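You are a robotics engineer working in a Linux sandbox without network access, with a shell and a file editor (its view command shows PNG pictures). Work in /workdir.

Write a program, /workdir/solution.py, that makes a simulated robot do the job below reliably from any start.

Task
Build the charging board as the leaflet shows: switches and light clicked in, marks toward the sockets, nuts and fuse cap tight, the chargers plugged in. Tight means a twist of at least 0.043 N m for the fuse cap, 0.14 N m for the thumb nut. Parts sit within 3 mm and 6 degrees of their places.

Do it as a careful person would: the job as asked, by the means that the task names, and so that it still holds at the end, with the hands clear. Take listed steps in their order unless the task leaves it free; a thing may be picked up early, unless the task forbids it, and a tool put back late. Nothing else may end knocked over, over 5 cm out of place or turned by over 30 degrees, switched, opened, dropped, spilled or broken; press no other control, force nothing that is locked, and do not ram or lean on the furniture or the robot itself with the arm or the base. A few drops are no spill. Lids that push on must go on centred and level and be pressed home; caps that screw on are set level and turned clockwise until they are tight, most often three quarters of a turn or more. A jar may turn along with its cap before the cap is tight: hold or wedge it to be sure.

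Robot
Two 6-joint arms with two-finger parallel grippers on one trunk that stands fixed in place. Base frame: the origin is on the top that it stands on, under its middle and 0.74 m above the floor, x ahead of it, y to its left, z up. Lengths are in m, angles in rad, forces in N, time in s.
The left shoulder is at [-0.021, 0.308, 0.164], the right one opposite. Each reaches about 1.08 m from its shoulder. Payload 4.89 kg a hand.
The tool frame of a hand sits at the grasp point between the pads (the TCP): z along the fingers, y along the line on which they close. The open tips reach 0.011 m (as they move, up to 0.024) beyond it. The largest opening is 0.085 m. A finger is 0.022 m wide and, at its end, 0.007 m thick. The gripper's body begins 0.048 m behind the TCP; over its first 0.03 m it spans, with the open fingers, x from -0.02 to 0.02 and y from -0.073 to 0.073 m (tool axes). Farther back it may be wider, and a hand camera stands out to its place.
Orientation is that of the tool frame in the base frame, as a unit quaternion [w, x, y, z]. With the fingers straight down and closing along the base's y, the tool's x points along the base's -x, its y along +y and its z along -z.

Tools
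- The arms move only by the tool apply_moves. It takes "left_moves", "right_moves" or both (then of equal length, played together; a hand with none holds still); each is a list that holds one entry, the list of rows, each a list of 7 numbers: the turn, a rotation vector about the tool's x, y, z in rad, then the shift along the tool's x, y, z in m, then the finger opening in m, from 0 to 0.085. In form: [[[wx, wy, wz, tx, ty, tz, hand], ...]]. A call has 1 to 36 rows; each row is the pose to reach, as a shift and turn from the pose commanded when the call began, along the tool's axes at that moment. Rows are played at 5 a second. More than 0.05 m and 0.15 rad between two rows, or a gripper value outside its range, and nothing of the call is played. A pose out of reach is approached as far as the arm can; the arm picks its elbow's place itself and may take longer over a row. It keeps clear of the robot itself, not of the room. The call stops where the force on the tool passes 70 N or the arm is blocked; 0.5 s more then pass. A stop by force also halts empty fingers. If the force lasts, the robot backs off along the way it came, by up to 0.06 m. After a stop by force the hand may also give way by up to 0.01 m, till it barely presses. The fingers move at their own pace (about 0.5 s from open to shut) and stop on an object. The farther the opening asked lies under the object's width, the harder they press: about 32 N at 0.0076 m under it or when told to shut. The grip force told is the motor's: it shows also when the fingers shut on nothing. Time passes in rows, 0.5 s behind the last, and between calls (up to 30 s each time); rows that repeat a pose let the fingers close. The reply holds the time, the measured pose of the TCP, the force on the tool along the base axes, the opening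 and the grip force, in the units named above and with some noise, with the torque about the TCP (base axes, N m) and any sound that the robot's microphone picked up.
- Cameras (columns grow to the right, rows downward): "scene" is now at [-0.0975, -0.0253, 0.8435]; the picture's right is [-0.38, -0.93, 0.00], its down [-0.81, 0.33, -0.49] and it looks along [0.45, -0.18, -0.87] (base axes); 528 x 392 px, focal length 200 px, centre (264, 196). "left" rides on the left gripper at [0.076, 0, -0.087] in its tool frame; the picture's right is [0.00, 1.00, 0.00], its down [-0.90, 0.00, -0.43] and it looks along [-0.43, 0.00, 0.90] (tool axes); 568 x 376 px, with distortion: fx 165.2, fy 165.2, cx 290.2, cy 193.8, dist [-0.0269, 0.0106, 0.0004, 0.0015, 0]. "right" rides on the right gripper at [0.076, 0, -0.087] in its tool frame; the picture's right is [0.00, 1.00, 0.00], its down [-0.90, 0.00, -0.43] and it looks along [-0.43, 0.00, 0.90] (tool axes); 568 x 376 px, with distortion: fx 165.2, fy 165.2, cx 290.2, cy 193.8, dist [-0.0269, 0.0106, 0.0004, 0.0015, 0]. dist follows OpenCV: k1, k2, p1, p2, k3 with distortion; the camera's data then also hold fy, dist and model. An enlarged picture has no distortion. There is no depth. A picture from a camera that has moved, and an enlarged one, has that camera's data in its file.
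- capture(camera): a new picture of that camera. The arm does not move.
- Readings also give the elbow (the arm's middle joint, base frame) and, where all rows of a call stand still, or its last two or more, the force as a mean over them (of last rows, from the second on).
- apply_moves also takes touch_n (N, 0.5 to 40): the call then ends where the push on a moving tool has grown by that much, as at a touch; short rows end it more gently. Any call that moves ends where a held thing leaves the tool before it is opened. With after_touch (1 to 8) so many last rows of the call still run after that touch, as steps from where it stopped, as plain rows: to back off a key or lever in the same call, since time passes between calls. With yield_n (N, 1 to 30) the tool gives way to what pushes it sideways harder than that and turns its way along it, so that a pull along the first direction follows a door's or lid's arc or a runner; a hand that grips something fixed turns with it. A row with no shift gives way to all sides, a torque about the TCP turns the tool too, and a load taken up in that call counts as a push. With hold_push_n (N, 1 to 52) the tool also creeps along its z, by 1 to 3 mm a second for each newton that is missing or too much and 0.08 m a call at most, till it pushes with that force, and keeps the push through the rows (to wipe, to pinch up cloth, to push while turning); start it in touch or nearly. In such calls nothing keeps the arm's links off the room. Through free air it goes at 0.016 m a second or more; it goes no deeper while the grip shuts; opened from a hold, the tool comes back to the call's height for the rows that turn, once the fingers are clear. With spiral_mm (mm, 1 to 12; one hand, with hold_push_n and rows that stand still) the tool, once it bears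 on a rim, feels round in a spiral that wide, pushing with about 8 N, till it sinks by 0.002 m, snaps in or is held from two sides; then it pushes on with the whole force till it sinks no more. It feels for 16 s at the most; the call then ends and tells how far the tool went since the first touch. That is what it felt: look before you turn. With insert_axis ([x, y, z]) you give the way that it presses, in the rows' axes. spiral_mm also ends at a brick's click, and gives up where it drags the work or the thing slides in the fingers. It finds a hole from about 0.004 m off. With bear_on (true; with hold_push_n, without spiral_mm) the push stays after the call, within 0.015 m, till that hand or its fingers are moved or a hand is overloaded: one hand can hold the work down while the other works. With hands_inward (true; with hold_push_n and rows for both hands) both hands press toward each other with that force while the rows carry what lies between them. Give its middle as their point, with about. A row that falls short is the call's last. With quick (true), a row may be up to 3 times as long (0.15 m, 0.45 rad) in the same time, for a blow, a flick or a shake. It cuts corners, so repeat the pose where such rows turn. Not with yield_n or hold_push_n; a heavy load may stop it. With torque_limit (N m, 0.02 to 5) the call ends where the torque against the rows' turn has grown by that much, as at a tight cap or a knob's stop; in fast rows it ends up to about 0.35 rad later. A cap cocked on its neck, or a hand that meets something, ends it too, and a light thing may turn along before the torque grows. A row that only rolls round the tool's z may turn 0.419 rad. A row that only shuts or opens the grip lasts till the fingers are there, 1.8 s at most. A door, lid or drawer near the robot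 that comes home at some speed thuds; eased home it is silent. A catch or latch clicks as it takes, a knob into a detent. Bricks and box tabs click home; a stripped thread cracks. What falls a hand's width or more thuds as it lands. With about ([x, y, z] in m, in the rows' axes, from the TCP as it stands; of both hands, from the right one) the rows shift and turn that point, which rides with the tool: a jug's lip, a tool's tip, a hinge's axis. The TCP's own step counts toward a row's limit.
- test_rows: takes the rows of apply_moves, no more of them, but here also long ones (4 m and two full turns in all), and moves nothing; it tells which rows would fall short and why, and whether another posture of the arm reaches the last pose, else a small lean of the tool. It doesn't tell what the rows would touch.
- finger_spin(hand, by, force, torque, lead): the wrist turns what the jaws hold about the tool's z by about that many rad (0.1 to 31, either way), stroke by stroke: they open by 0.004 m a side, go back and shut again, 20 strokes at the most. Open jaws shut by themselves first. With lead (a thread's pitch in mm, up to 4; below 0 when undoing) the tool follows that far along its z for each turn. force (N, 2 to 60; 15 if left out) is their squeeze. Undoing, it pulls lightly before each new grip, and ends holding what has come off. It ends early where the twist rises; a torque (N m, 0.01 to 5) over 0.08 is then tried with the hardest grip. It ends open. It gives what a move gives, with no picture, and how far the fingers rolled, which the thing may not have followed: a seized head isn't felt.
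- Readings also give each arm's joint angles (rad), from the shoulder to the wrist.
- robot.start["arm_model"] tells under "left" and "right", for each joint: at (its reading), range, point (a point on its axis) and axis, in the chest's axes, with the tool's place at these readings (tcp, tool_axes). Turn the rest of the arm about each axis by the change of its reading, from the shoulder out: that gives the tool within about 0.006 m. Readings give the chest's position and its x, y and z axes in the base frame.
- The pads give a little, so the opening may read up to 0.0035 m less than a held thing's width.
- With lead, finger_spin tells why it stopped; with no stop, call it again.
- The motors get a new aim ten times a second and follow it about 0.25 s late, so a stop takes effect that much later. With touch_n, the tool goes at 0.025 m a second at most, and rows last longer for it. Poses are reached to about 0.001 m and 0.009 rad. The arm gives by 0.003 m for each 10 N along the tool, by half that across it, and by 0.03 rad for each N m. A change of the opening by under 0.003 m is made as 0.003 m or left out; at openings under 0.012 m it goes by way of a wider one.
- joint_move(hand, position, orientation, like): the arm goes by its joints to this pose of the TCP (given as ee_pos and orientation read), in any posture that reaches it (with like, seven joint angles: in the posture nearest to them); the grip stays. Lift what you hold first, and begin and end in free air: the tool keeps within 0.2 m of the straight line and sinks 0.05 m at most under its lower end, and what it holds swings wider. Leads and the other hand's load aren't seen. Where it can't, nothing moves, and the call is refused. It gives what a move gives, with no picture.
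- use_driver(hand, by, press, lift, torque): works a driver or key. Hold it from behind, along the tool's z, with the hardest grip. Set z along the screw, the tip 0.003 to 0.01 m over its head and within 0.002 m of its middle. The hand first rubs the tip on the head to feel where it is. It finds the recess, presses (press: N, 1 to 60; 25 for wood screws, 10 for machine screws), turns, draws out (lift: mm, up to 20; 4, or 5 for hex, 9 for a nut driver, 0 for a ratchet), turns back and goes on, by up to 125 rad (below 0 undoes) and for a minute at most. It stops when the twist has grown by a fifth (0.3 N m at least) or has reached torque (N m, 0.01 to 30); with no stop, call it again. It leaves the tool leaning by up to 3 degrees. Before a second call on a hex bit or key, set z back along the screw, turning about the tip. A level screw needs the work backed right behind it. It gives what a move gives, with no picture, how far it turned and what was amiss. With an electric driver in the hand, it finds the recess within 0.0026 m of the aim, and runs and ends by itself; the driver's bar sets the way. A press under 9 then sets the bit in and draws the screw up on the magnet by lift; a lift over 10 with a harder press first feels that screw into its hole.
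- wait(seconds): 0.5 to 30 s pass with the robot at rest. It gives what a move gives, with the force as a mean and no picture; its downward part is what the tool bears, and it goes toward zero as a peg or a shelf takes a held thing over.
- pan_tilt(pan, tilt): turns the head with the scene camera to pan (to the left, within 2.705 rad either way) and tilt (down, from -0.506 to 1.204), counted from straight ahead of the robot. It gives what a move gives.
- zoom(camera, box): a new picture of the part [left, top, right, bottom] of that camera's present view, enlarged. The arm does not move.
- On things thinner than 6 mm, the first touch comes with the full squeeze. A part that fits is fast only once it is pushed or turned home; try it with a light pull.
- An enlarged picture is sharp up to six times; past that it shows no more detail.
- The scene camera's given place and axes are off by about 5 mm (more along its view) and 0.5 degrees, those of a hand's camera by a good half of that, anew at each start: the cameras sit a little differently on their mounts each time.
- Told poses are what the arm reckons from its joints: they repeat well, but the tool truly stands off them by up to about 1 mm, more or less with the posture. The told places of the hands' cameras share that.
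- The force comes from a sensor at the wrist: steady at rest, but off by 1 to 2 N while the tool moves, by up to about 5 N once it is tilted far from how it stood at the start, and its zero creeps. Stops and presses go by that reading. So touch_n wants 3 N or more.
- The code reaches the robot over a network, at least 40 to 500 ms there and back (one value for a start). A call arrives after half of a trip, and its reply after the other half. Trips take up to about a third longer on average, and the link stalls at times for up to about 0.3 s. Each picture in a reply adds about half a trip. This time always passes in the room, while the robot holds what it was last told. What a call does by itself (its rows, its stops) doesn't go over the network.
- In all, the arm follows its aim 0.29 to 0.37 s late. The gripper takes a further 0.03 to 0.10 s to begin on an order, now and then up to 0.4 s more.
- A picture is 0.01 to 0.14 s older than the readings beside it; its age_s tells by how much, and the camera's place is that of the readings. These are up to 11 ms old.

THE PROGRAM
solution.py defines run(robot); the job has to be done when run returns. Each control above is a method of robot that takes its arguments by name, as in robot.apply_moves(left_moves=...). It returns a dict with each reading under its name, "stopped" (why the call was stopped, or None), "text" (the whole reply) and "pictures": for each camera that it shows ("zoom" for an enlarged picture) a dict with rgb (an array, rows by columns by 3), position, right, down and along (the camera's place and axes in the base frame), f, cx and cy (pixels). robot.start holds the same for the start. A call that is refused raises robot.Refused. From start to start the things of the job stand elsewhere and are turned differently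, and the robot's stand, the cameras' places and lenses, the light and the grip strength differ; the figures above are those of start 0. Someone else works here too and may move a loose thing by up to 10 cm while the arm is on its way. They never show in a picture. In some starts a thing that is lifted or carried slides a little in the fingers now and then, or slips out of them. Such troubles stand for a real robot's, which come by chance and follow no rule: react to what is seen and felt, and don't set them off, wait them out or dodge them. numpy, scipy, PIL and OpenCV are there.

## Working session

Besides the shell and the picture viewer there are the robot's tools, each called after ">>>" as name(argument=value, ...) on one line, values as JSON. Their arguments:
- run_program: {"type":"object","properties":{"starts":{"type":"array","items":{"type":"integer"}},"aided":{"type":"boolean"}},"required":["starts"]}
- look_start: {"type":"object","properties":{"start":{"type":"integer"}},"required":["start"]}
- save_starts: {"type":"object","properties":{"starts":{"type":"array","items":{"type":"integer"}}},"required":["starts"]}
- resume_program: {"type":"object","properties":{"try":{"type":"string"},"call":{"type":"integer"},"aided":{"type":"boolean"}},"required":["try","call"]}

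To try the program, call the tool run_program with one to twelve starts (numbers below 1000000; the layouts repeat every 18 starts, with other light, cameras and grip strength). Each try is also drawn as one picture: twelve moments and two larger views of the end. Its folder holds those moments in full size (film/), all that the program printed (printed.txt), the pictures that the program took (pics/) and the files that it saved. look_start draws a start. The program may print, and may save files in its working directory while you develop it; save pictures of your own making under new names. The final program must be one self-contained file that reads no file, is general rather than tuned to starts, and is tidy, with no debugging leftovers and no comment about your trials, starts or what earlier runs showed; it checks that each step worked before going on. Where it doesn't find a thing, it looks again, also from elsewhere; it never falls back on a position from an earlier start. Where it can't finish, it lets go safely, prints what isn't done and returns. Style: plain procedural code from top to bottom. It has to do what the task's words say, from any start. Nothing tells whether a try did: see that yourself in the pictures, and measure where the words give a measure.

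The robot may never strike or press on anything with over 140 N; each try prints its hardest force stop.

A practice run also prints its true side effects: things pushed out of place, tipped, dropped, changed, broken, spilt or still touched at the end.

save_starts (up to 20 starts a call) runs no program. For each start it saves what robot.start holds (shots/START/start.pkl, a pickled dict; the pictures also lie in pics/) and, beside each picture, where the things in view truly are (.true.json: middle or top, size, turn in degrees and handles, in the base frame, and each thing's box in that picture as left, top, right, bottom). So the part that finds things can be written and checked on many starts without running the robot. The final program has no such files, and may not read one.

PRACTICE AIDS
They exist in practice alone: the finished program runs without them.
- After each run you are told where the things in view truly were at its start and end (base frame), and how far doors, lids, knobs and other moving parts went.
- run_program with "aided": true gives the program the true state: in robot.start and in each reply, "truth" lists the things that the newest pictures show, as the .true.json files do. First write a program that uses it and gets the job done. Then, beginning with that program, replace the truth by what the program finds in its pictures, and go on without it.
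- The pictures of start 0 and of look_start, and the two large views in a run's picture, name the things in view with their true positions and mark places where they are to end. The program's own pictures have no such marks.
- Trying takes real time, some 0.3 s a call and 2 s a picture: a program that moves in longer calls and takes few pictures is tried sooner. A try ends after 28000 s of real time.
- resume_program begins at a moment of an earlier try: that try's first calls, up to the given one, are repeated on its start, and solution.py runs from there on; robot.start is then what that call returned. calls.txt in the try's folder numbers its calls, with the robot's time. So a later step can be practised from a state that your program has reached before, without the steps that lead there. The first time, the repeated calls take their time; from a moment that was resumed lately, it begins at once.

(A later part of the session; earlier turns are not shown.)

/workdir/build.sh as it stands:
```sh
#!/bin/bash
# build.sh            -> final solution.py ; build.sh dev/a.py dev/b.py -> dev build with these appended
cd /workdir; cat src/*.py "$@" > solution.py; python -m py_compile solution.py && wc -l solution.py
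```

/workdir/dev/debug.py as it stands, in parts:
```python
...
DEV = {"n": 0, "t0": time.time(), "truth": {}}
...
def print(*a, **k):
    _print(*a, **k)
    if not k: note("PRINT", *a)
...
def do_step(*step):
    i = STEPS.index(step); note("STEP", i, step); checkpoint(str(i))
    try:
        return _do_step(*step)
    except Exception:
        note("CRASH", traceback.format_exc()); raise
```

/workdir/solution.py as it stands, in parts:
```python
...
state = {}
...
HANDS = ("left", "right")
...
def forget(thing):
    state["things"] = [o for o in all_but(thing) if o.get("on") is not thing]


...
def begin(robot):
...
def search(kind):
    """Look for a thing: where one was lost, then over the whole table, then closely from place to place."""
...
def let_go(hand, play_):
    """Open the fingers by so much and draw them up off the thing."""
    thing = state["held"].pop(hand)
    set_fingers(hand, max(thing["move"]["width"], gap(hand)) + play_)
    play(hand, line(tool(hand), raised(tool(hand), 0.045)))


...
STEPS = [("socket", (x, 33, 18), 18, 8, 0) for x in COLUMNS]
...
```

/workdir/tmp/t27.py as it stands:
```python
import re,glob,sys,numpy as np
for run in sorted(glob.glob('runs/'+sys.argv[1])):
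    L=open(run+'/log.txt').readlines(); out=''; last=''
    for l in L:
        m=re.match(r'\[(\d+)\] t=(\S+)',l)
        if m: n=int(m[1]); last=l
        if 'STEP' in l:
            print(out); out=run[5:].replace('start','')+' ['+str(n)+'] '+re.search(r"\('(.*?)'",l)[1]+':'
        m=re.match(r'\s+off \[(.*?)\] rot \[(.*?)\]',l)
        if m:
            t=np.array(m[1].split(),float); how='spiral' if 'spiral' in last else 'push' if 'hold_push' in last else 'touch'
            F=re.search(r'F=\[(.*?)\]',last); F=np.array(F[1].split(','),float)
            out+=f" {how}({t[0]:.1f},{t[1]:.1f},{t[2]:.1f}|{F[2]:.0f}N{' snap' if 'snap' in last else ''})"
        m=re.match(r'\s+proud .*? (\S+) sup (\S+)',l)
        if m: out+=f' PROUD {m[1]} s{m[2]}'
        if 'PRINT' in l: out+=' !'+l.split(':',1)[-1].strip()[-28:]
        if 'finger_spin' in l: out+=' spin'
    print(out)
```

```bash
cd /workdir && export OMP_NUM_THREADS=1 OPENBLAS_NUM_THREADS=1 && (timeout 500 python tmp/dry.py 8 12 > tmp/da.txt 2>&1 &  timeout 500 python tmp/dry.py 16 11 > tmp/db.txt 2>&1; wait); cat tmp/da.txt tmp/db.txt | cut -c1-230 | head -60
```

```text
layout 8
     way [ 2.2   0.4   0.35 -0.    1.57  0.43] [ 1.24  0.55  0.09 -0.    1.57  1.29] [20.   2.4] None 2.7s L [ 2.2   0.4   0.35 -0.    1.57  0.43] R [-2.6   0.4   0.35 -0.01  1.57 -0.36]
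  trouble: the left arm finds no way
  done {'plan': 23, 'travel': 9, 'picks': 31, 'left': 15, 'right': 16} rows s 554.8
layout 12
     way [-2.8   0.55  0.35  0.    1.57 -0.54] [ 1.31  0.66  0.09 -0.    1.57  1.73] [20.   2.4] 3 3.3s L [ 1.01  0.65  0.1  -0.    1.57  0.25] R [-2.8   0.55  0.35  0.    1.57 -0.54]
     way [-2.8   0.55  0.35  0.    1.57 -0.54] [ 1.31  0.66  0.1  -0.    1.57  1.73] [20.   2.9] 3 3.4s L [ 1.01  0.65  0.1  -0.    1.57  0.25] R [-2.8   0.55  0.35  0.    1.57 -0.54]
     way [-2.8   0.55  0.35  0.    1.57 -0.54] [ 1.31  0.66  0.1  -0.    1.57  1.73] [20.   2.9] 3 3.5s L [ 1.01  0.65  0.1  -0.    1.57  0.25] R [-2.8   0.55  0.35  0.    1.57 -0.54]
     way [-2.8   0.55  0.35  0.    1.57 -0.54] [ 1.31  0.66  0.1  -0.    1.57  1.73] [20.   2.9] 3 3.4s L [ 1.01  0.65  0.1  -0.    1.57  0.25] R [-2.8   0.55  0.35  0.    1.57 -0.54]
   travel right [0.1   0.257 0.043] 14.6s
  trouble: the right arm finds no way
     way [-2.8   0.55  0.35  0.    1.57 -0.54] [ 1.31  0.66  0.1  -0.    1.57 -1.41] [20.   2.9] 3 3.6s L [ 1.01  0.65  0.1  -0.    1.57  0.25] R [-2.8   0.55  0.35  0.    1.57 -0.54]
     way [ 2.1   0.35  0.11  0.39  2.27 -1.  ] [ 0.81  0.79  0.11  0.35  0.85 -2.07] [2. 2.] None 2.8s L [ 2.1   0.35  0.03  0.39  2.27 -1.  ] R [ 0.18  0.21  0.11 -0.    1.57  2.51]
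  trouble: the left arm finds no way
     way [ 2.1   0.35  0.11  0.39  2.27 -1.  ] [ 1.29  0.52  0.11  0.27  0.82 -1.96] [1.5 2. ] None 3.1s L [ 2.1   0.35  0.03  0.39  2.27 -1.  ] R [ 0.18  0.21  0.11 -0.    1.57  2.51]
  trouble: the left arm finds no way
  done {'plan': 30, 'travel': 31, 'picks': 34, 'left': 14, 'right': 20} rows s 593.8
layout 16
  done {'plan': 19, 'travel': 4, 'picks': 30, 'left': 24, 'right': 6} rows s 531.2
layout 11
     way [ 2.2   0.4   0.5  -0.    1.57  0.51] [ 1.12  0.75  0.1  -0.22  1.12 -1.09] [19.1  2.4] None 2.8s L [ 2.2   0.4   0.5  -0.    1.57  0.51] R [-2.    0.4   0.35 -0.    1.57 -1.94]
  trouble: the left arm finds no way
     way [ 2.2   0.4   0.5  -0.    1.57  0.51] [ 1.34  0.69  0.13 -0.    1.57 -1.05] [19.1  0.9] None 2.6s L [ 2.2   0.4   0.5  -0.    1.57  0.51] R [-2.    0.4   0.35 -0.    1.57 -1.94]
  trouble: the left arm finds no way
     way [ 2.2   0.4   0.5  -0.    1.57  0.51] [ 1.34  0.69  0.2  -0.    1.57  0.52] [19.1  0.9] None 2.5s L [ 2.2   0.4   0.5  -0.    1.57  0.51] R [-0.03  0.31  0.1  -0.    1.57  0.75]
  trouble: the left arm finds no way
     way [ 2.2   0.4   0.5  -0.    1.57  0.51] [ 1.34  0.69  0.2  -0.    1.57 -2.62] [19.1  0.9] None 3.2s L [ 2.2   0.4   0.5  -0.    1.57  0.51] R [-0.03  0.31  0.1  -0.    1.57  0.75]
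  trouble: the left arm finds no way
   plan small switch [ 0.078 -0.067  0.011] 0.6s None
   plan small switch [ 0.078 -0.067  0.011] 0.6s None
   plan small switch [ 0.078 -0.067  0.011] 0.6s None
     way [1.97 0.32 0.11 0.36 2.29 2.09] [ 0.98  0.49  0.11 -0.51  0.94  2.33] [2. 2.] 3 3.2s L [1.97 0.32 0.03 0.36 2.29 2.09] R [-0.07  0.21  0.1   0.    1.57  0.7 ]
   plan small switch [ 0.078 -0.067  0.011] 0.6s None
   no plan
   FAILED ('small switch', (120, -37, 18))
  done {'plan': 26, 'travel': 18, 'picks': 31, 'left': 1, 'right': 30} rows s 523.8
```

```bash
cd /workdir && cat > dev/e7.py <<'EOF'
_attempt = attempt
def attempt(action, *arguments):
    if DEV.get("troubles", 0) >= 5 and action in (bring_home, survey):
        return False
    r = _attempt(action, *arguments)
    if r is None and action is bring_home:
        DEV["troubles"] = DEV.get("troubles", 0) + 1
    return r
def run(robot):
    begin(robot)
    search("base")
    failed = 0
    for step in STEPS:
        DEV["troubles"] = 0
        try:
            ok = do_step(*step)
        except Exception as e:
            print("crash", repr(e)); ok = False
            for hand in list(state["held"]):
                thing = state["held"][hand]; let_go(hand, 0.01); forget(thing)
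        if not ok:
            print("FAILED", step); failed += 1
        if failed >= 3 or state["reply"]["time_s"] > 1900:
            break
    for hand in HANDS:
        attempt(back_off, hand)
EOF
./build.sh dev/debug.py dev/e7.py; python -m pyflakes solution.py 2>/dev/null | grep -v redefinition | head
```

```text
2171 solution.py
```

>>> run_program(starts=[36,40,45,43], aided=true)

```text
start 36: the program ran to its end; ended at 1574 s after 611 calls; force stops 0; side effects: none; picture: runs/019_start36/film.png
truly, at the start (base frame, m): charging board base middle [0.365, -0.344, 0.026], turned -45.0 degrees; socket module middle [0.052, -0.138, 0.015], turned -174.0 degrees; socket module middle [0.158, -0.352, 0.015], turned -29.0 degrees; socket module middle [0.2, -0.199, 0.015], turned -44.0 degrees; socket module middle [0.401, 0.077, 0.015], turned -58.0 degrees; board cover middle [0.488, -0.205, 0.011], turned -47.0 degrees; fuse middle [0.523, -0.504, 0.017], turned -39.0 degrees; small switch middle [0.262, -0.4, 0.011], turned 94.0 degrees; small switch middle [0.212, -0.02, 0.011], turned 30.0 degrees; small switch middle [0.305, -0.024, 0.011], turned 60.0 degrees; small switch middle [0.246, -0.116, 0.011], turned 49.0 degrees; main switch middle [0.102, -0.226, 0.017], turned 100.0 degrees; pilot light middle [0.693, -0.33, 0.007], turned -102.0 degrees; thumb nut middle [0.503, -0.559, 0.009], turned 123.0 degrees; thumb nut middle [0.381, -0.501, 0.009], turned 57.0 degrees; fuse cap middle [0.647, -0.394, 0.01], turned 29.0 degrees
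truly, at the end (base frame, m): charging board base middle [0.363, -0.345, 0.026], turned -45.0 degrees; socket module middle [0.429, -0.364, 0.033], turned -45.0 degrees; socket module middle [0.158, -0.352, 0.015], turned -29.0 degrees; socket module middle [0.344, -0.279, 0.033], turned -45.0 degrees; socket module middle [0.386, -0.321, 0.033], turned -45.0 degrees; board cover middle [0.363, -0.345, 0.047], turned -45.0 degrees; fuse middle [0.304, -0.24, 0.045], turned -39.0 degrees; small switch middle [0.294, -0.328, 0.035], turned -45.0 degrees; small switch middle [0.421, -0.455, 0.035], turned -45.0 degrees; small switch middle [0.379, -0.413, 0.035], turned -45.0 degrees; small switch middle [0.336, -0.371, 0.035], turned -45.0 degrees; main switch middle [0.257, -0.292, 0.035], turned -45.0 degrees; pilot light middle [0.219, -0.266, 0.035], turned -27.0 degrees; thumb nut middle [0.472, -0.46, 0.052], turned 107.0 degrees; thumb nut middle [0.253, -0.23, 0.052], turned 132.0 degrees; fuse cap middle [0.304, -0.24, 0.055], turned 58.0 degrees
socket at (-60, 33) mm
  trouble: something is in the way at the socket
socket at (0, 33) mm
  trouble: the fingers missed the socket
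socket at (60, 33) mm
  trouble: the left arm finds no way
  trouble: the socket is not where it was seen
socket at (120, 33) mm
  trouble: the left arm finds no way
  trouble: the left arm finds no way
  trouble: the right arm finds no way
  trouble: the left arm finds no way
  trouble: the left arm finds no way
FAILED ('socket', (120, 33, 18))
main switch at (-112, -37) mm
small switch at (-60, -37) mm
small switch at (0, -37) mm
small switch at (60, -37) mm
  trouble: the right arm finds no way
  trouble: the right arm finds no way
small switch at (120, -37) mm
pilot light at (-157, -45) mm
cover at (0, 0) mm
thumb nut at (-159, 4) mm
thumb nut at (159, -4) mm
fuse at (-115, 33) mm
fuse cap at (-115, 33) mm
white charger at (-60, 33) mm
black charger at (0, 33) mm
black charger at (60, 33) mm
white charger at (120, 33) mm
FAILED ('white charger', (120, 33, 48))

start 40: the program ran to its end; ended at 1492 s after 613 calls; force stops 0; side effects: none; picture: runs/019_start40/film.png
truly, at the start (base frame, m): charging board base middle [0.364, -0.346, 0.026], turned -47.0 degrees; socket module middle [0.118, -0.118, 0.015], turned 117.0 degrees; socket module middle [-0.006, -0.287, 0.015], turned -67.0 degrees; socket module middle [0.23, -0.109, 0.015], turned -41.0 degrees; socket module middle [0.164, -0.181, 0.015], turned -136.0 degrees; board cover middle [0.509, -0.201, 0.011], turned -44.0 degrees; small switch middle [0.357, -0.05, 0.011], turned 54.0 degrees; small switch middle [0.16, -0.031, 0.011], turned -2.0 degrees; small switch middle [0.101, -0.252, 0.011], turned -75.0 degrees; small switch middle [0.068, -0.061, 0.011], turned 142.0 degrees; main switch middle [0.302, 0.058, 0.017], turned 98.0 degrees; pilot light middle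 [0.682, -0.405, 0.007], turned -104.0 degrees; thumb nut middle [0.489, -0.56, 0.009], turned 64.0 degrees; thumb nut middle [0.537, -0.711, 0.009], turned 55.0 degrees; fuse cap middle [0.272, -0.479, 0.01], turned -135.0 degrees; phone charger middle [0.586, -0.448, 0.021], turned -26.0 degrees
truly, at the end (base frame, m): charging board base middle [0.362, -0.347, 0.026], turned -46.0 degrees; socket module middle [0.427, -0.367, 0.033], turned -46.0 degrees; socket module middle [0.468, -0.41, 0.033], turned -46.0 degrees; socket module middle [0.386, -0.323, 0.033], turned -47.0 degrees; socket module middle [0.344, -0.28, 0.033], turned -46.0 degrees; board cover middle [0.361, -0.346, 0.047], turned -46.0 degrees; small switch middle [0.335, -0.371, 0.035], turned -47.0 degrees; small switch middle [0.376, -0.415, 0.035], turned -46.0 degrees; small switch middle [0.293, -0.328, 0.035], turned -47.0 degrees; small switch middle [0.417, -0.458, 0.035], turned -46.0 degrees; main switch middle [0.257, -0.29, 0.035], turned -47.0 degrees; pilot light middle [0.221, -0.263, 0.036], turned -117.0 degrees; thumb nut middle [0.255, -0.228, 0.052], turned 127.0 degrees; thumb nut middle [0.468, -0.464, 0.052], turned 37.0 degrees; fuse cap middle [0.306, -0.24, 0.055], turned -97.0 degrees; phone charger middle [0.344, -0.28, 0.054], turned -46.0 degrees
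socket at (-60, 33) mm
socket at (0, 33) mm
socket at (60, 33) mm
socket at (120, 33) mm
main switch at (-112, -37) mm
small switch at (-60, -37) mm
small switch at (0, -37) mm
small switch at (60, -37) mm
small switch at (120, -37) mm
pilot light at (-157, -45) mm
cover at (0, 0) mm
FAILED ('cover', (0, 0, 36))
thumb nut at (-159, 4) mm
thumb nut at (159, -4) mm
fuse at (-115, 33) mm
fuse cap at (-115, 33) mm
white charger at (-60, 33) mm
black charger at (0, 33) mm
  trouble: the right arm did not arrive: stopped in row 16 (right hand): the held thing left the tool; the commanded pose is now the measured one
black charger at (60, 33) mm
white charger at (120, 33) mm

start 45: the program ran to its end; ended at 92 s after 52 calls; force stops 0; side effects: none; picture: runs/019_start45/film.png
truly, at the start (base frame, m): charging board base middle [0.376, 0.338, 0.026], turned -134.0 degrees; socket module middle [0.281, 0.476, 0.015], turned -29.0 degrees; socket module middle [0.376, 0.649, 0.015], turned 117.0 degrees; socket module middle [0.688, 0.466, 0.015], turned 115.0 degrees; socket module middle [0.669, 0.579, 0.015], turned -114.0 degrees; board cover middle [0.518, 0.224, 0.011], turned -133.0 degrees; small switch middle [0.389, 0.528, 0.011], turned 102.0 degrees; small switch middle [0.467, 0.571, 0.011], turned -55.0 degrees; small switch middle [0.781, 0.393, 0.011], turned 105.0 degrees; small switch middle [0.574, 0.448, 0.011], turned -46.0 degrees; main switch middle [0.28, 0.571, 0.017], turned 45.0 degrees; pilot light middle [0.174, 0.195, 0.007], turned -20.0 degrees; thumb nut middle [0.027, 0.109, 0.009], turned 125.0 degrees; thumb nut middle [0.239, 0.396, 0.009], turned -167.0 degrees; fuse cap middle [0.171, 0.3, 0.01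], turned -126.0 degrees; phone charger middle [0.204, -0.104, 0.021], turned -24.0 degrees
truly, at the end (base frame, m): charging board base middle [0.376, 0.338, 0.026], turned -134.0 degrees; socket module middle [0.281, 0.476, 0.015], turned -29.0 degrees; socket module middle [0.376, 0.649, 0.015], turned 117.0 degrees; socket module middle [0.688, 0.466, 0.015], turned 115.0 degrees; socket module middle [0.669, 0.579, 0.015], turned -114.0 degrees; board cover middle [0.518, 0.224, 0.011], turned -133.0 degrees; small switch middle [0.389, 0.528, 0.011], turned 102.0 degrees; small switch middle [0.467, 0.571, 0.011], turned -55.0 degrees; small switch middle [0.781, 0.393, 0.011], turned 105.0 degrees; small switch middle [0.574, 0.448, 0.011], turned -46.0 degrees; main switch middle [0.28, 0.571, 0.017], turned 45.0 degrees; thumb nut middle [0.239, 0.396, 0.009], turned -167.0 degrees; phone charger middle [0.204, -0.104, 0.021], turned -24.0 degrees; phone charger middle [0.344, 0.024, 0.021], turned 77.0 degrees; phone charger middle [0.127, -0.051, 0.021], turned -73.0 degrees; phone charger middle [0.104, 0.131, 0.036], turned -109.0 degrees
socket at (-60, 33) mm
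  trouble: the right hand cannot look at the board
  trouble: the left hand cannot look at the board
  trouble: the left hand cannot look at the board
  trouble: the left hand cannot look at the board
  trouble: the right hand cannot look at the board
FAILED ('socket', (-60, 33, 18))
socket at (0, 33) mm
  trouble: the left hand cannot look at the board
  trouble: the left hand cannot look at the board
  trouble: the left hand cannot look at the board
  trouble: the right hand cannot look at the board
  trouble: the left hand cannot look at the board
FAILED ('socket', (0, 33, 18))
socket at (60, 33) mm
  trouble: the left hand cannot look at the board
  trouble: the left hand cannot look at the board
  trouble: the right hand cannot look at the board
  trouble: the left hand cannot look at the board
  trouble: the left hand cannot look at the board
FAILED ('socket', (60, 33, 18))

start 43: the program ran to its end; ended at 1462 s after 538 calls; force stops 0; side effects: none; picture: runs/019_start43/film.png
truly, at the start (base frame, m): charging board base middle [0.322, -0.507, 0.026], turned 62.0 degrees; socket module middle [0.222, -0.369, 0.015], turned -113.0 degrees; socket module middle [0.073, -0.083, 0.015], turned -91.0 degrees; socket module middle [0.153, -0.25, 0.015], turned -26.0 degrees; socket module middle [0.245, -0.018, 0.015], turned 50.0 degrees; board cover middle [0.486, -0.175, 0.011], turned -45.0 degrees; fuse middle [0.604, -0.458, 0.017], turned -38.0 degrees; small switch middle [0.437, -0.278, 0.011], turned -30.0 degrees; small switch middle [0.182, -0.077, 0.011], turned -76.0 degrees; small switch middle [0.341, -0.206, 0.011], turned -178.0 degrees; small switch middle [0.232, 0.057, 0.011], turned 169.0 degrees; main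 switch middle [0.26, -0.259, 0.017], turned -6.0 degrees; pilot light middle [0.518, -0.559, 0.007], turned -87.0 degrees; thumb nut middle [0.477, -0.628, 0.009], turned -131.0 degrees; thumb nut middle [0.794, -0.461, 0.009], turned 38.0 degrees; fuse cap middle [0.735, -0.285, 0.01], turned -159.0 degrees
truly, at the end (base frame, m): charging board base middle [0.318, -0.506, 0.026], turned 63.0 degrees; socket module middle [0.316, -0.439, 0.033], turned 63.0 degrees; socket module middle [0.288, -0.492, 0.033], turned 63.0 degrees; socket module middle [0.344, -0.385, 0.033], turned 62.0 degrees; board cover middle [0.318, -0.507, 0.047], turned 62.0 degrees; fuse middle [0.235, -0.593, 0.045], turned -46.0 degrees; small switch middle [0.323, -0.577, 0.035], turned 62.0 degrees; small switch middle [0.378, -0.47, 0.035], turned 63.0 degrees; small switch middle [0.35, -0.524, 0.035], turned 62.0 degrees; small switch middle [0.406, -0.417, 0.035], turned 62.0 degrees; main switch middle [0.299, -0.623, 0.035], turned 62.0 degrees; pilot light middle [0.285, -0.667, 0.035], turned -31.0 degrees; thumb nut middle [0.24, -0.646, 0.052], turned 133.0 degrees; thumb nut middle [0.394, -0.367, 0.052], turned 22.0 degrees; fuse cap middle [0.235, -0.593, 0.055], turned 150.0 degrees; phone charger middle [0.261, -0.545, 0.054], turned 62.0 degrees
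socket at (-60, 33) mm
  trouble: the socket is not where it was seen
socket at (0, 33) mm
socket at (60, 33) mm
socket at (120, 33) mm
main switch at (-112, -37) mm
small switch at (-60, -37) mm
small switch at (0, -37) mm
small switch at (60, -37) mm
small switch at (120, -37) mm
pilot light at (-157, -45) mm
cover at (0, 0) mm
thumb nut at (-159, 4) mm
thumb nut at (159, -4) mm
fuse at (-115, 33) mm
fuse cap at (-115, 33) mm
white charger at (-60, 33) mm
black charger at (0, 33) mm
black charger at (60, 33) mm
white charger at (120, 33) mm
```

```bash
cd /workdir && python tmp/t27.py '019_*' | cut -c1-260
```

```text
019_36 [13] socket: !PRINT socket at (-60, 33) mm ! is in the way at the socket touch(0.1,-0.6,0.0|0N) push(0.2,-0.7,-0.2|6N) PROUD 0.3 s0.96
019_36 [48] socket: !PRINT socket at (0, 33) mm !he fingers missed the socket touch(-0.2,0.2,-0.2|-0N) push(0.3,0.0,-0.4|9N) PROUD 0.1 s0.97
019_36 [72] socket: !PRINT socket at (60, 33) mm !the left arm finds no way !ket is not where it was seen touch(-0.4,-0.1,-0.1|0N) push(-0.1,-0.2,-0.1|7N) PROUD -0.0 s1.00
019_36 [110] socket: !PRINT socket at (120, 33) mm !the left arm finds no way !the left arm finds no way !the right arm finds no way !the left arm finds no way !the left arm finds no way !ED ('socket', (120, 33, 18))
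019_36 [142] main switch: !ain switch at (-112, -37) mm touch(-0.3,0.1,10.9|-0N) push(-0.2,-0.2,-0.4|25N snap) PROUD -0.4 s1.00
019_36 [159] small switch: !mall switch at (-60, -37) mm touch(0.0,-0.3,-0.3|1N) touch(-0.4,-0.7,-0.3|2N) touch(-0.1,0.6,12.3|0N) push(0.2,0.5,-0.4|25N snap) PROUD -0.5 s1.00
019_36 [202] small switch: ! small switch at (0, -37) mm touch(-0.7,0.1,0.1|-1N) touch(-0.1,0.3,16.5|-0N) spiral(-0.9,0.5,5.0|0N) push(-0.8,0.6,-0.3|24N snap) PROUD -0.4 s1.00
019_36 [232] small switch: !small switch at (60, -37) mm touch(0.1,0.1,-0.7|-0N) !the right arm finds no way !the right arm finds no way touch(0.6,-0.8,12.5|0N) push(0.9,-0.7,-1.0|24N snap) PROUD -0.7 s1.00
019_36 [299] small switch: !mall switch at (120, -37) mm touch(0.9,-0.9,12.3|1N) push(0.7,-0.8,-1.0|24N snap) PROUD -0.3 s1.00
019_36 [316] pilot light: !ilot light at (-157, -45) mm touch(-0.0,-0.0,-0.4|2N) touch(-0.4,-0.4,-0.9|3N) touch(0.1,-0.2,13.0|1N) push(0.3,0.3,-0.5|23N snap) PROUD 0.0 s0.98
019_36 [357] cover: !PRINT cover at (0, 0) mm touch(0.5,-0.3,0.3|-0N) push(0.9,-0.4,0.1|10N) PROUD 0.3 s0.79
019_36 [374] thumb nut: !NT thumb nut at (-159, 4) mm touch(-0.2,0.5,5.8|2N) push(-0.2,0.5,5.8|5N) spin spin spin spin PROUD -4.1 s0.31
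019_36 [399] thumb nut: !NT thumb nut at (159, -4) mm touch(-0.0,0.5,6.0|3N) push(0.1,0.5,6.0|5N) spin spin spin spin PROUD -0.7 s0.79
019_36 [424] fuse: !PRINT fuse at (-115, 33) mm push(-0.4,-0.1,-2.5|5N) PROUD -0.3 s0.68
019_36 [441] fuse cap: !NT fuse cap at (-115, 33) mm touch(0.1,0.5,4.3|3N) push(-0.0,0.5,4.3|2N) spin spin PROUD -0.1 s0.98
019_36 [465] white charger: !hite charger at (-60, 33) mm touch(-0.4,0.2,10.6|-3N) push(-0.2,0.4,-0.4|31N snap) PROUD 0.5 s0.81
019_36 [494] black charger: ! black charger at (0, 33) mm touch(-0.0,0.0,-0.1|4N) touch(0.4,-0.6,0.7|1N) touch(0.7,-0.5,10.8|-3N) push(1.4,-0.3,-0.1|29N snap) PROUD 0.2 s0.47
019_36 [535] black charger: !black charger at (60, 33) mm touch(0.2,0.6,-0.1|2N) touch(-0.3,-0.0,10.6|-2N) push(0.2,0.5,-0.2|29N snap) PROUD 1.0 s0.99
019_36 [564] white charger: !hite charger at (120, 33) mm touch(0.3,-0.2,0.4|4N) push(0.8,0.2,-7.5|29N) PROUD None s0.04 push(1.7,-0.5,8.2|38N) PROUD None s0.06 push(0.6,3.0,13.1|48N) PROUD None s0.07 !ite charger', (120, 33, 48))

019_40 [12] socket: !PRINT socket at (-60, 33) mm touch(0.7,-0.5,0.3|1N) push(0.8,-0.4,0.0|9N) PROUD 0.8 s0.98
019_40 [41] socket: !PRINT socket at (0, 33) mm touch(0.7,-0.2,-0.2|1N) push(0.8,-0.3,-0.4|8N) PROUD 0.5 s0.86
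019_40 [58] socket: !PRINT socket at (60, 33) mm touch(0.5,-0.6,-0.3|1N) push(0.6,-0.5,-0.4|6N) PROUD 0.3 s0.99
019_40 [75] socket: !PRINT socket at (120, 33) mm touch(0.5,-0.4,0.1|1N) touch(-0.4,0.5,0.1|1N) push(-0.2,0.6,0.1|6N) PROUD 0.6 s1.00
019_40 [118] main switch: !ain switch at (-112, -37) mm touch(-0.6,0.5,11.7|0N) push(-0.6,0.7,-0.7|26N snap) PROUD -0.1 s0.94
019_40 [137] small switch: !mall switch at (-60, -37) mm touch(0.4,-0.7,0.7|2N) touch(-1.3,0.1,0.2|-0N) touch(0.0,0.7,12.5|0N) push(0.1,1.0,-0.2|25N snap) PROUD -0.2 s1.00
019_40 [184] small switch: ! small switch at (0, -37) mm touch(-2.1,0.6,0.5|0N) touch(-0.1,0.7,12.9|-0N) push(0.0,0.7,-0.3|27N snap) PROUD -0.2 s1.00
019_40 [216] small switch: !small switch at (60, -37) mm touch(0.4,-0.8,-0.2|-0N) touch(0.8,1.0,12.6|0N) push(0.8,0.9,-0.6|24N snap) PROUD 0.1 s1.00
019_40 [245] small switch: !mall switch at (120, -37) mm touch(2.5,0.3,-1.5|1N) touch(-0.1,0.5,1.8|3N) touch(1.1,0.5,12.0|0N) push(1.4,0.6,-0.6|23N snap) PROUD 0.2 s1.00
019_40 [292] pilot light: !ilot light at (-157, -45) mm touch(0.5,0.8,-0.7|0N) touch(-0.5,-0.7,12.3|0N) push(0.2,-1.3,-2.1|21N snap) PROUD 0.9 s0.97
019_40 [321] cover: !PRINT cover at (0, 0) mm touch(-0.3,1.1,-0.1|-2N) push(0.5,1.4,-0.4|6N) PROUD 4.3 s0.78 push(-0.1,0.4,5.8|12N) PROUD 4.1 s0.56 push(0.1,0.8,5.7|13N) PROUD 3.8 s0.67 !FAILED ('cover', (0, 0, 36))
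019_40 [352] thumb nut: !NT thumb nut at (-159, 4) mm touch(-0.0,-0.2,5.2|-1N) push(-0.1,-0.2,5.2|4N) spin spin spin spin PROUD -3.0 s0.27
019_40 [377] thumb nut: !NT thumb nut at (159, -4) mm touch(0.0,0.5,6.3|0N) push(-0.1,0.5,6.3|3N) spin spin spin spin PROUD 0.3 s0.94
019_40 [406] fuse: !PRINT fuse at (-115, 33) mm touch(0.1,0.4,-2.3|0N) push(0.2,0.5,-2.3|3N) PROUD 1.4 s0.60
019_40 [423] fuse cap: !NT fuse cap at (-115, 33) mm touch(0.3,0.1,-0.2|2N) touch(0.3,-0.1,3.7|1N) push(0.3,-0.1,3.7|7N) spin spin PROUD 0.9 s0.79
019_40 [456] white charger: !hite charger at (-60, 33) mm touch(0.8,0.6,0.6|1N) touch(0.4,-0.8,11.1|-4N) push(1.1,0.1,-1.6|27N snap) PROUD 0.7 s0.79
019_40 [485] black charger: ! black charger at (0, 33) mm touch(-0.0,-0.7,0.2|-0N) !pose is now the measured one touch(-0.1,0.8,-0.4|1N) touch(-1.3,0.2,-0.9|2N) touch(-1.0,0.4,12.3|0N) push(-0.1,0.6,-1.7|27N snap) PROUD 1.2 s0.92
019_40 [551] black charger: !black charger at (60, 33) mm touch(0.8,-0.7,-0.5|0N) touch(0.8,0.7,10.5|-5N) push(2.2,1.3,-1.4|27N snap) PROUD 0.4 s0.56
019_40 [580] white charger: !hite charger at (120, 33) mm touch(-0.7,-1.1,1.1|2N) touch(-0.4,0.5,12.2|-2N) push(0.2,0.8,-1.7|27N snap) PROUD 0.2 s0.83

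019_43 [12] socket: !PRINT socket at (-60, 33) mm !ket is not where it was seen touch(-0.2,-0.4,0.1|1N) touch(1.2,-0.2,0.1|1N) push(1.2,-0.2,-0.0|7N) PROUD 0.6 s0.75
019_43 [77] socket: !PRINT socket at (0, 33) mm touch(0.6,0.2,0.0|1N) touch(-0.3,-1.1,-0.1|1N) push(-0.3,-1.0,-0.2|6N) PROUD 0.5 s0.81
019_43 [110] socket: !PRINT socket at (60, 33) mm touch(0.9,-0.1,16.9|-1N) spiral(-1.1,4.7,-0.7|2N) push(-1.1,4.7,-0.8|10N) PROUD 0.6 s0.97
019_43 [128] socket: !PRINT socket at (120, 33) mm touch(0.2,-0.7,-0.2|1N) push(0.2,-0.8,-0.3|9N) PROUD 0.6 s0.88
019_43 [145] main switch: !ain switch at (-112, -37) mm touch(0.1,-0.5,13.0|0N) push(-0.0,-0.7,-0.7|24N snap) PROUD -0.6 s0.89
019_43 [162] small switch: !mall switch at (-60, -37) mm touch(-0.0,-0.0,1.1|-0N) touch(0.3,-0.4,12.6|-0N) push(0.1,-0.7,-0.5|26N snap) PROUD -0.5 s1.00
019_43 [191] small switch: ! small switch at (0, -37) mm touch(1.1,1.2,-0.3|1N) touch(1.6,0.4,16.3|-0N) spiral(1.2,0.5,4.5|0N) push(1.0,0.7,-0.5|26N snap) PROUD -0.5 s1.00
019_43 [224] small switch: !small switch at (60, -37) mm touch(1.4,0.3,13.5|-0N) push(1.6,0.4,-0.2|24N snap) PROUD -0.6 s1.00
019_43 [257] small switch: !mall switch at (120, -37) mm touch(-0.5,-0.2,1.2|2N) touch(0.8,0.3,12.6|-0N) push(1.1,0.3,-0.7|23N snap) PROUD -0.5 s1.00
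019_43 [288] pilot light: !ilot light at (-157, -45) mm touch(0.4,0.8,0.9|1N) touch(-1.1,0.3,13.1|-1N) push(-0.5,-0.1,-0.8|20N snap) PROUD 0.6 s0.92
019_43 [317] cover: !PRINT cover at (0, 0) mm touch(-0.0,-0.8,-0.2|-2N) push(-0.1,-1.3,-0.3|6N) PROUD 0.3 s0.82
019_43 [334] thumb nut: !NT thumb nut at (-159, 4) mm touch(-0.6,-0.2,4.8|-2N) push(-0.6,-0.2,4.8|3N) spin spin spin spin PROUD -0.6 s0.82
019_43 [363] thumb nut: !NT thumb nut at (159, -4) mm touch(0.6,-0.1,5.8|-4N) push(0.6,-0.1,5.8|3N) spin spin spin spin PROUD 1.9 s0.34
019_43 [390] fuse: !PRINT fuse at (-115, 33) mm touch(-1.2,-0.6,8.8|-0N) spiral(-0.5,0.3,-2.8|1N) push(-0.4,0.3,-2.9|3N) PROUD 0.6 s0.55
019_43 [408] fuse cap: !NT fuse cap at (-115, 33) mm touch(-1.6,-0.8,3.7|0N) push(-1.6,-0.8,3.7|4N) spin spin PROUD 0.3 s0.56
019_43 [429] white charger: !hite charger at (-60, 33) mm touch(0.8,0.1,-0.4|-0N) touch(-0.0,0.9,10.5|-5N) push(-0.6,-0.3,-1.8|27N snap) PROUD 0.5 s0.36
019_43 [458] black charger: ! black charger at (0, 33) mm touch(1.9,0.4,10.2|-4N) push(1.2,0.0,-1.5|28N snap) PROUD 1.2 s0.96
019_43 [475] black charger: !black charger at (60, 33) mm touch(0.8,0.3,-0.9|-1N) touch(1.1,0.7,11.7|-3N) push(1.1,0.2,-1.3|28N snap) PROUD 1.9 s0.82
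019_43 [504] white charger: !hite charger at (120, 33) mm touch(0.4,0.4,-0.7|-1N) touch(1.3,-0.3,20.4|1N) spiral(-0.8,-0.6,5.4|1N) push(-1.1,-1.0,-4.0|28N snap) PROUD 0.1 s0.51

019_45 [12] socket: !PRINT socket at (-60, 33) mm !and cannot look at the board !and cannot look at the board !and cannot look at the board !and cannot look at the board !and cannot look at the board !ED ('socket', (-60, 33, 18))
019_45 [24] socket: !PRINT socket at (0, 33) mm !and cannot look at the board !and cannot look at the board !and cannot look at the board !and cannot look at the board !and cannot look at the board !ILED ('socket', (0, 33, 18))
019_45 [36] socket: !PRINT socket at (60, 33) mm !and cannot look at the board !and cannot look at the board !and cannot look at the board !and cannot look at the board !and cannot look at the board !LED ('socket', (60, 33, 18))
```

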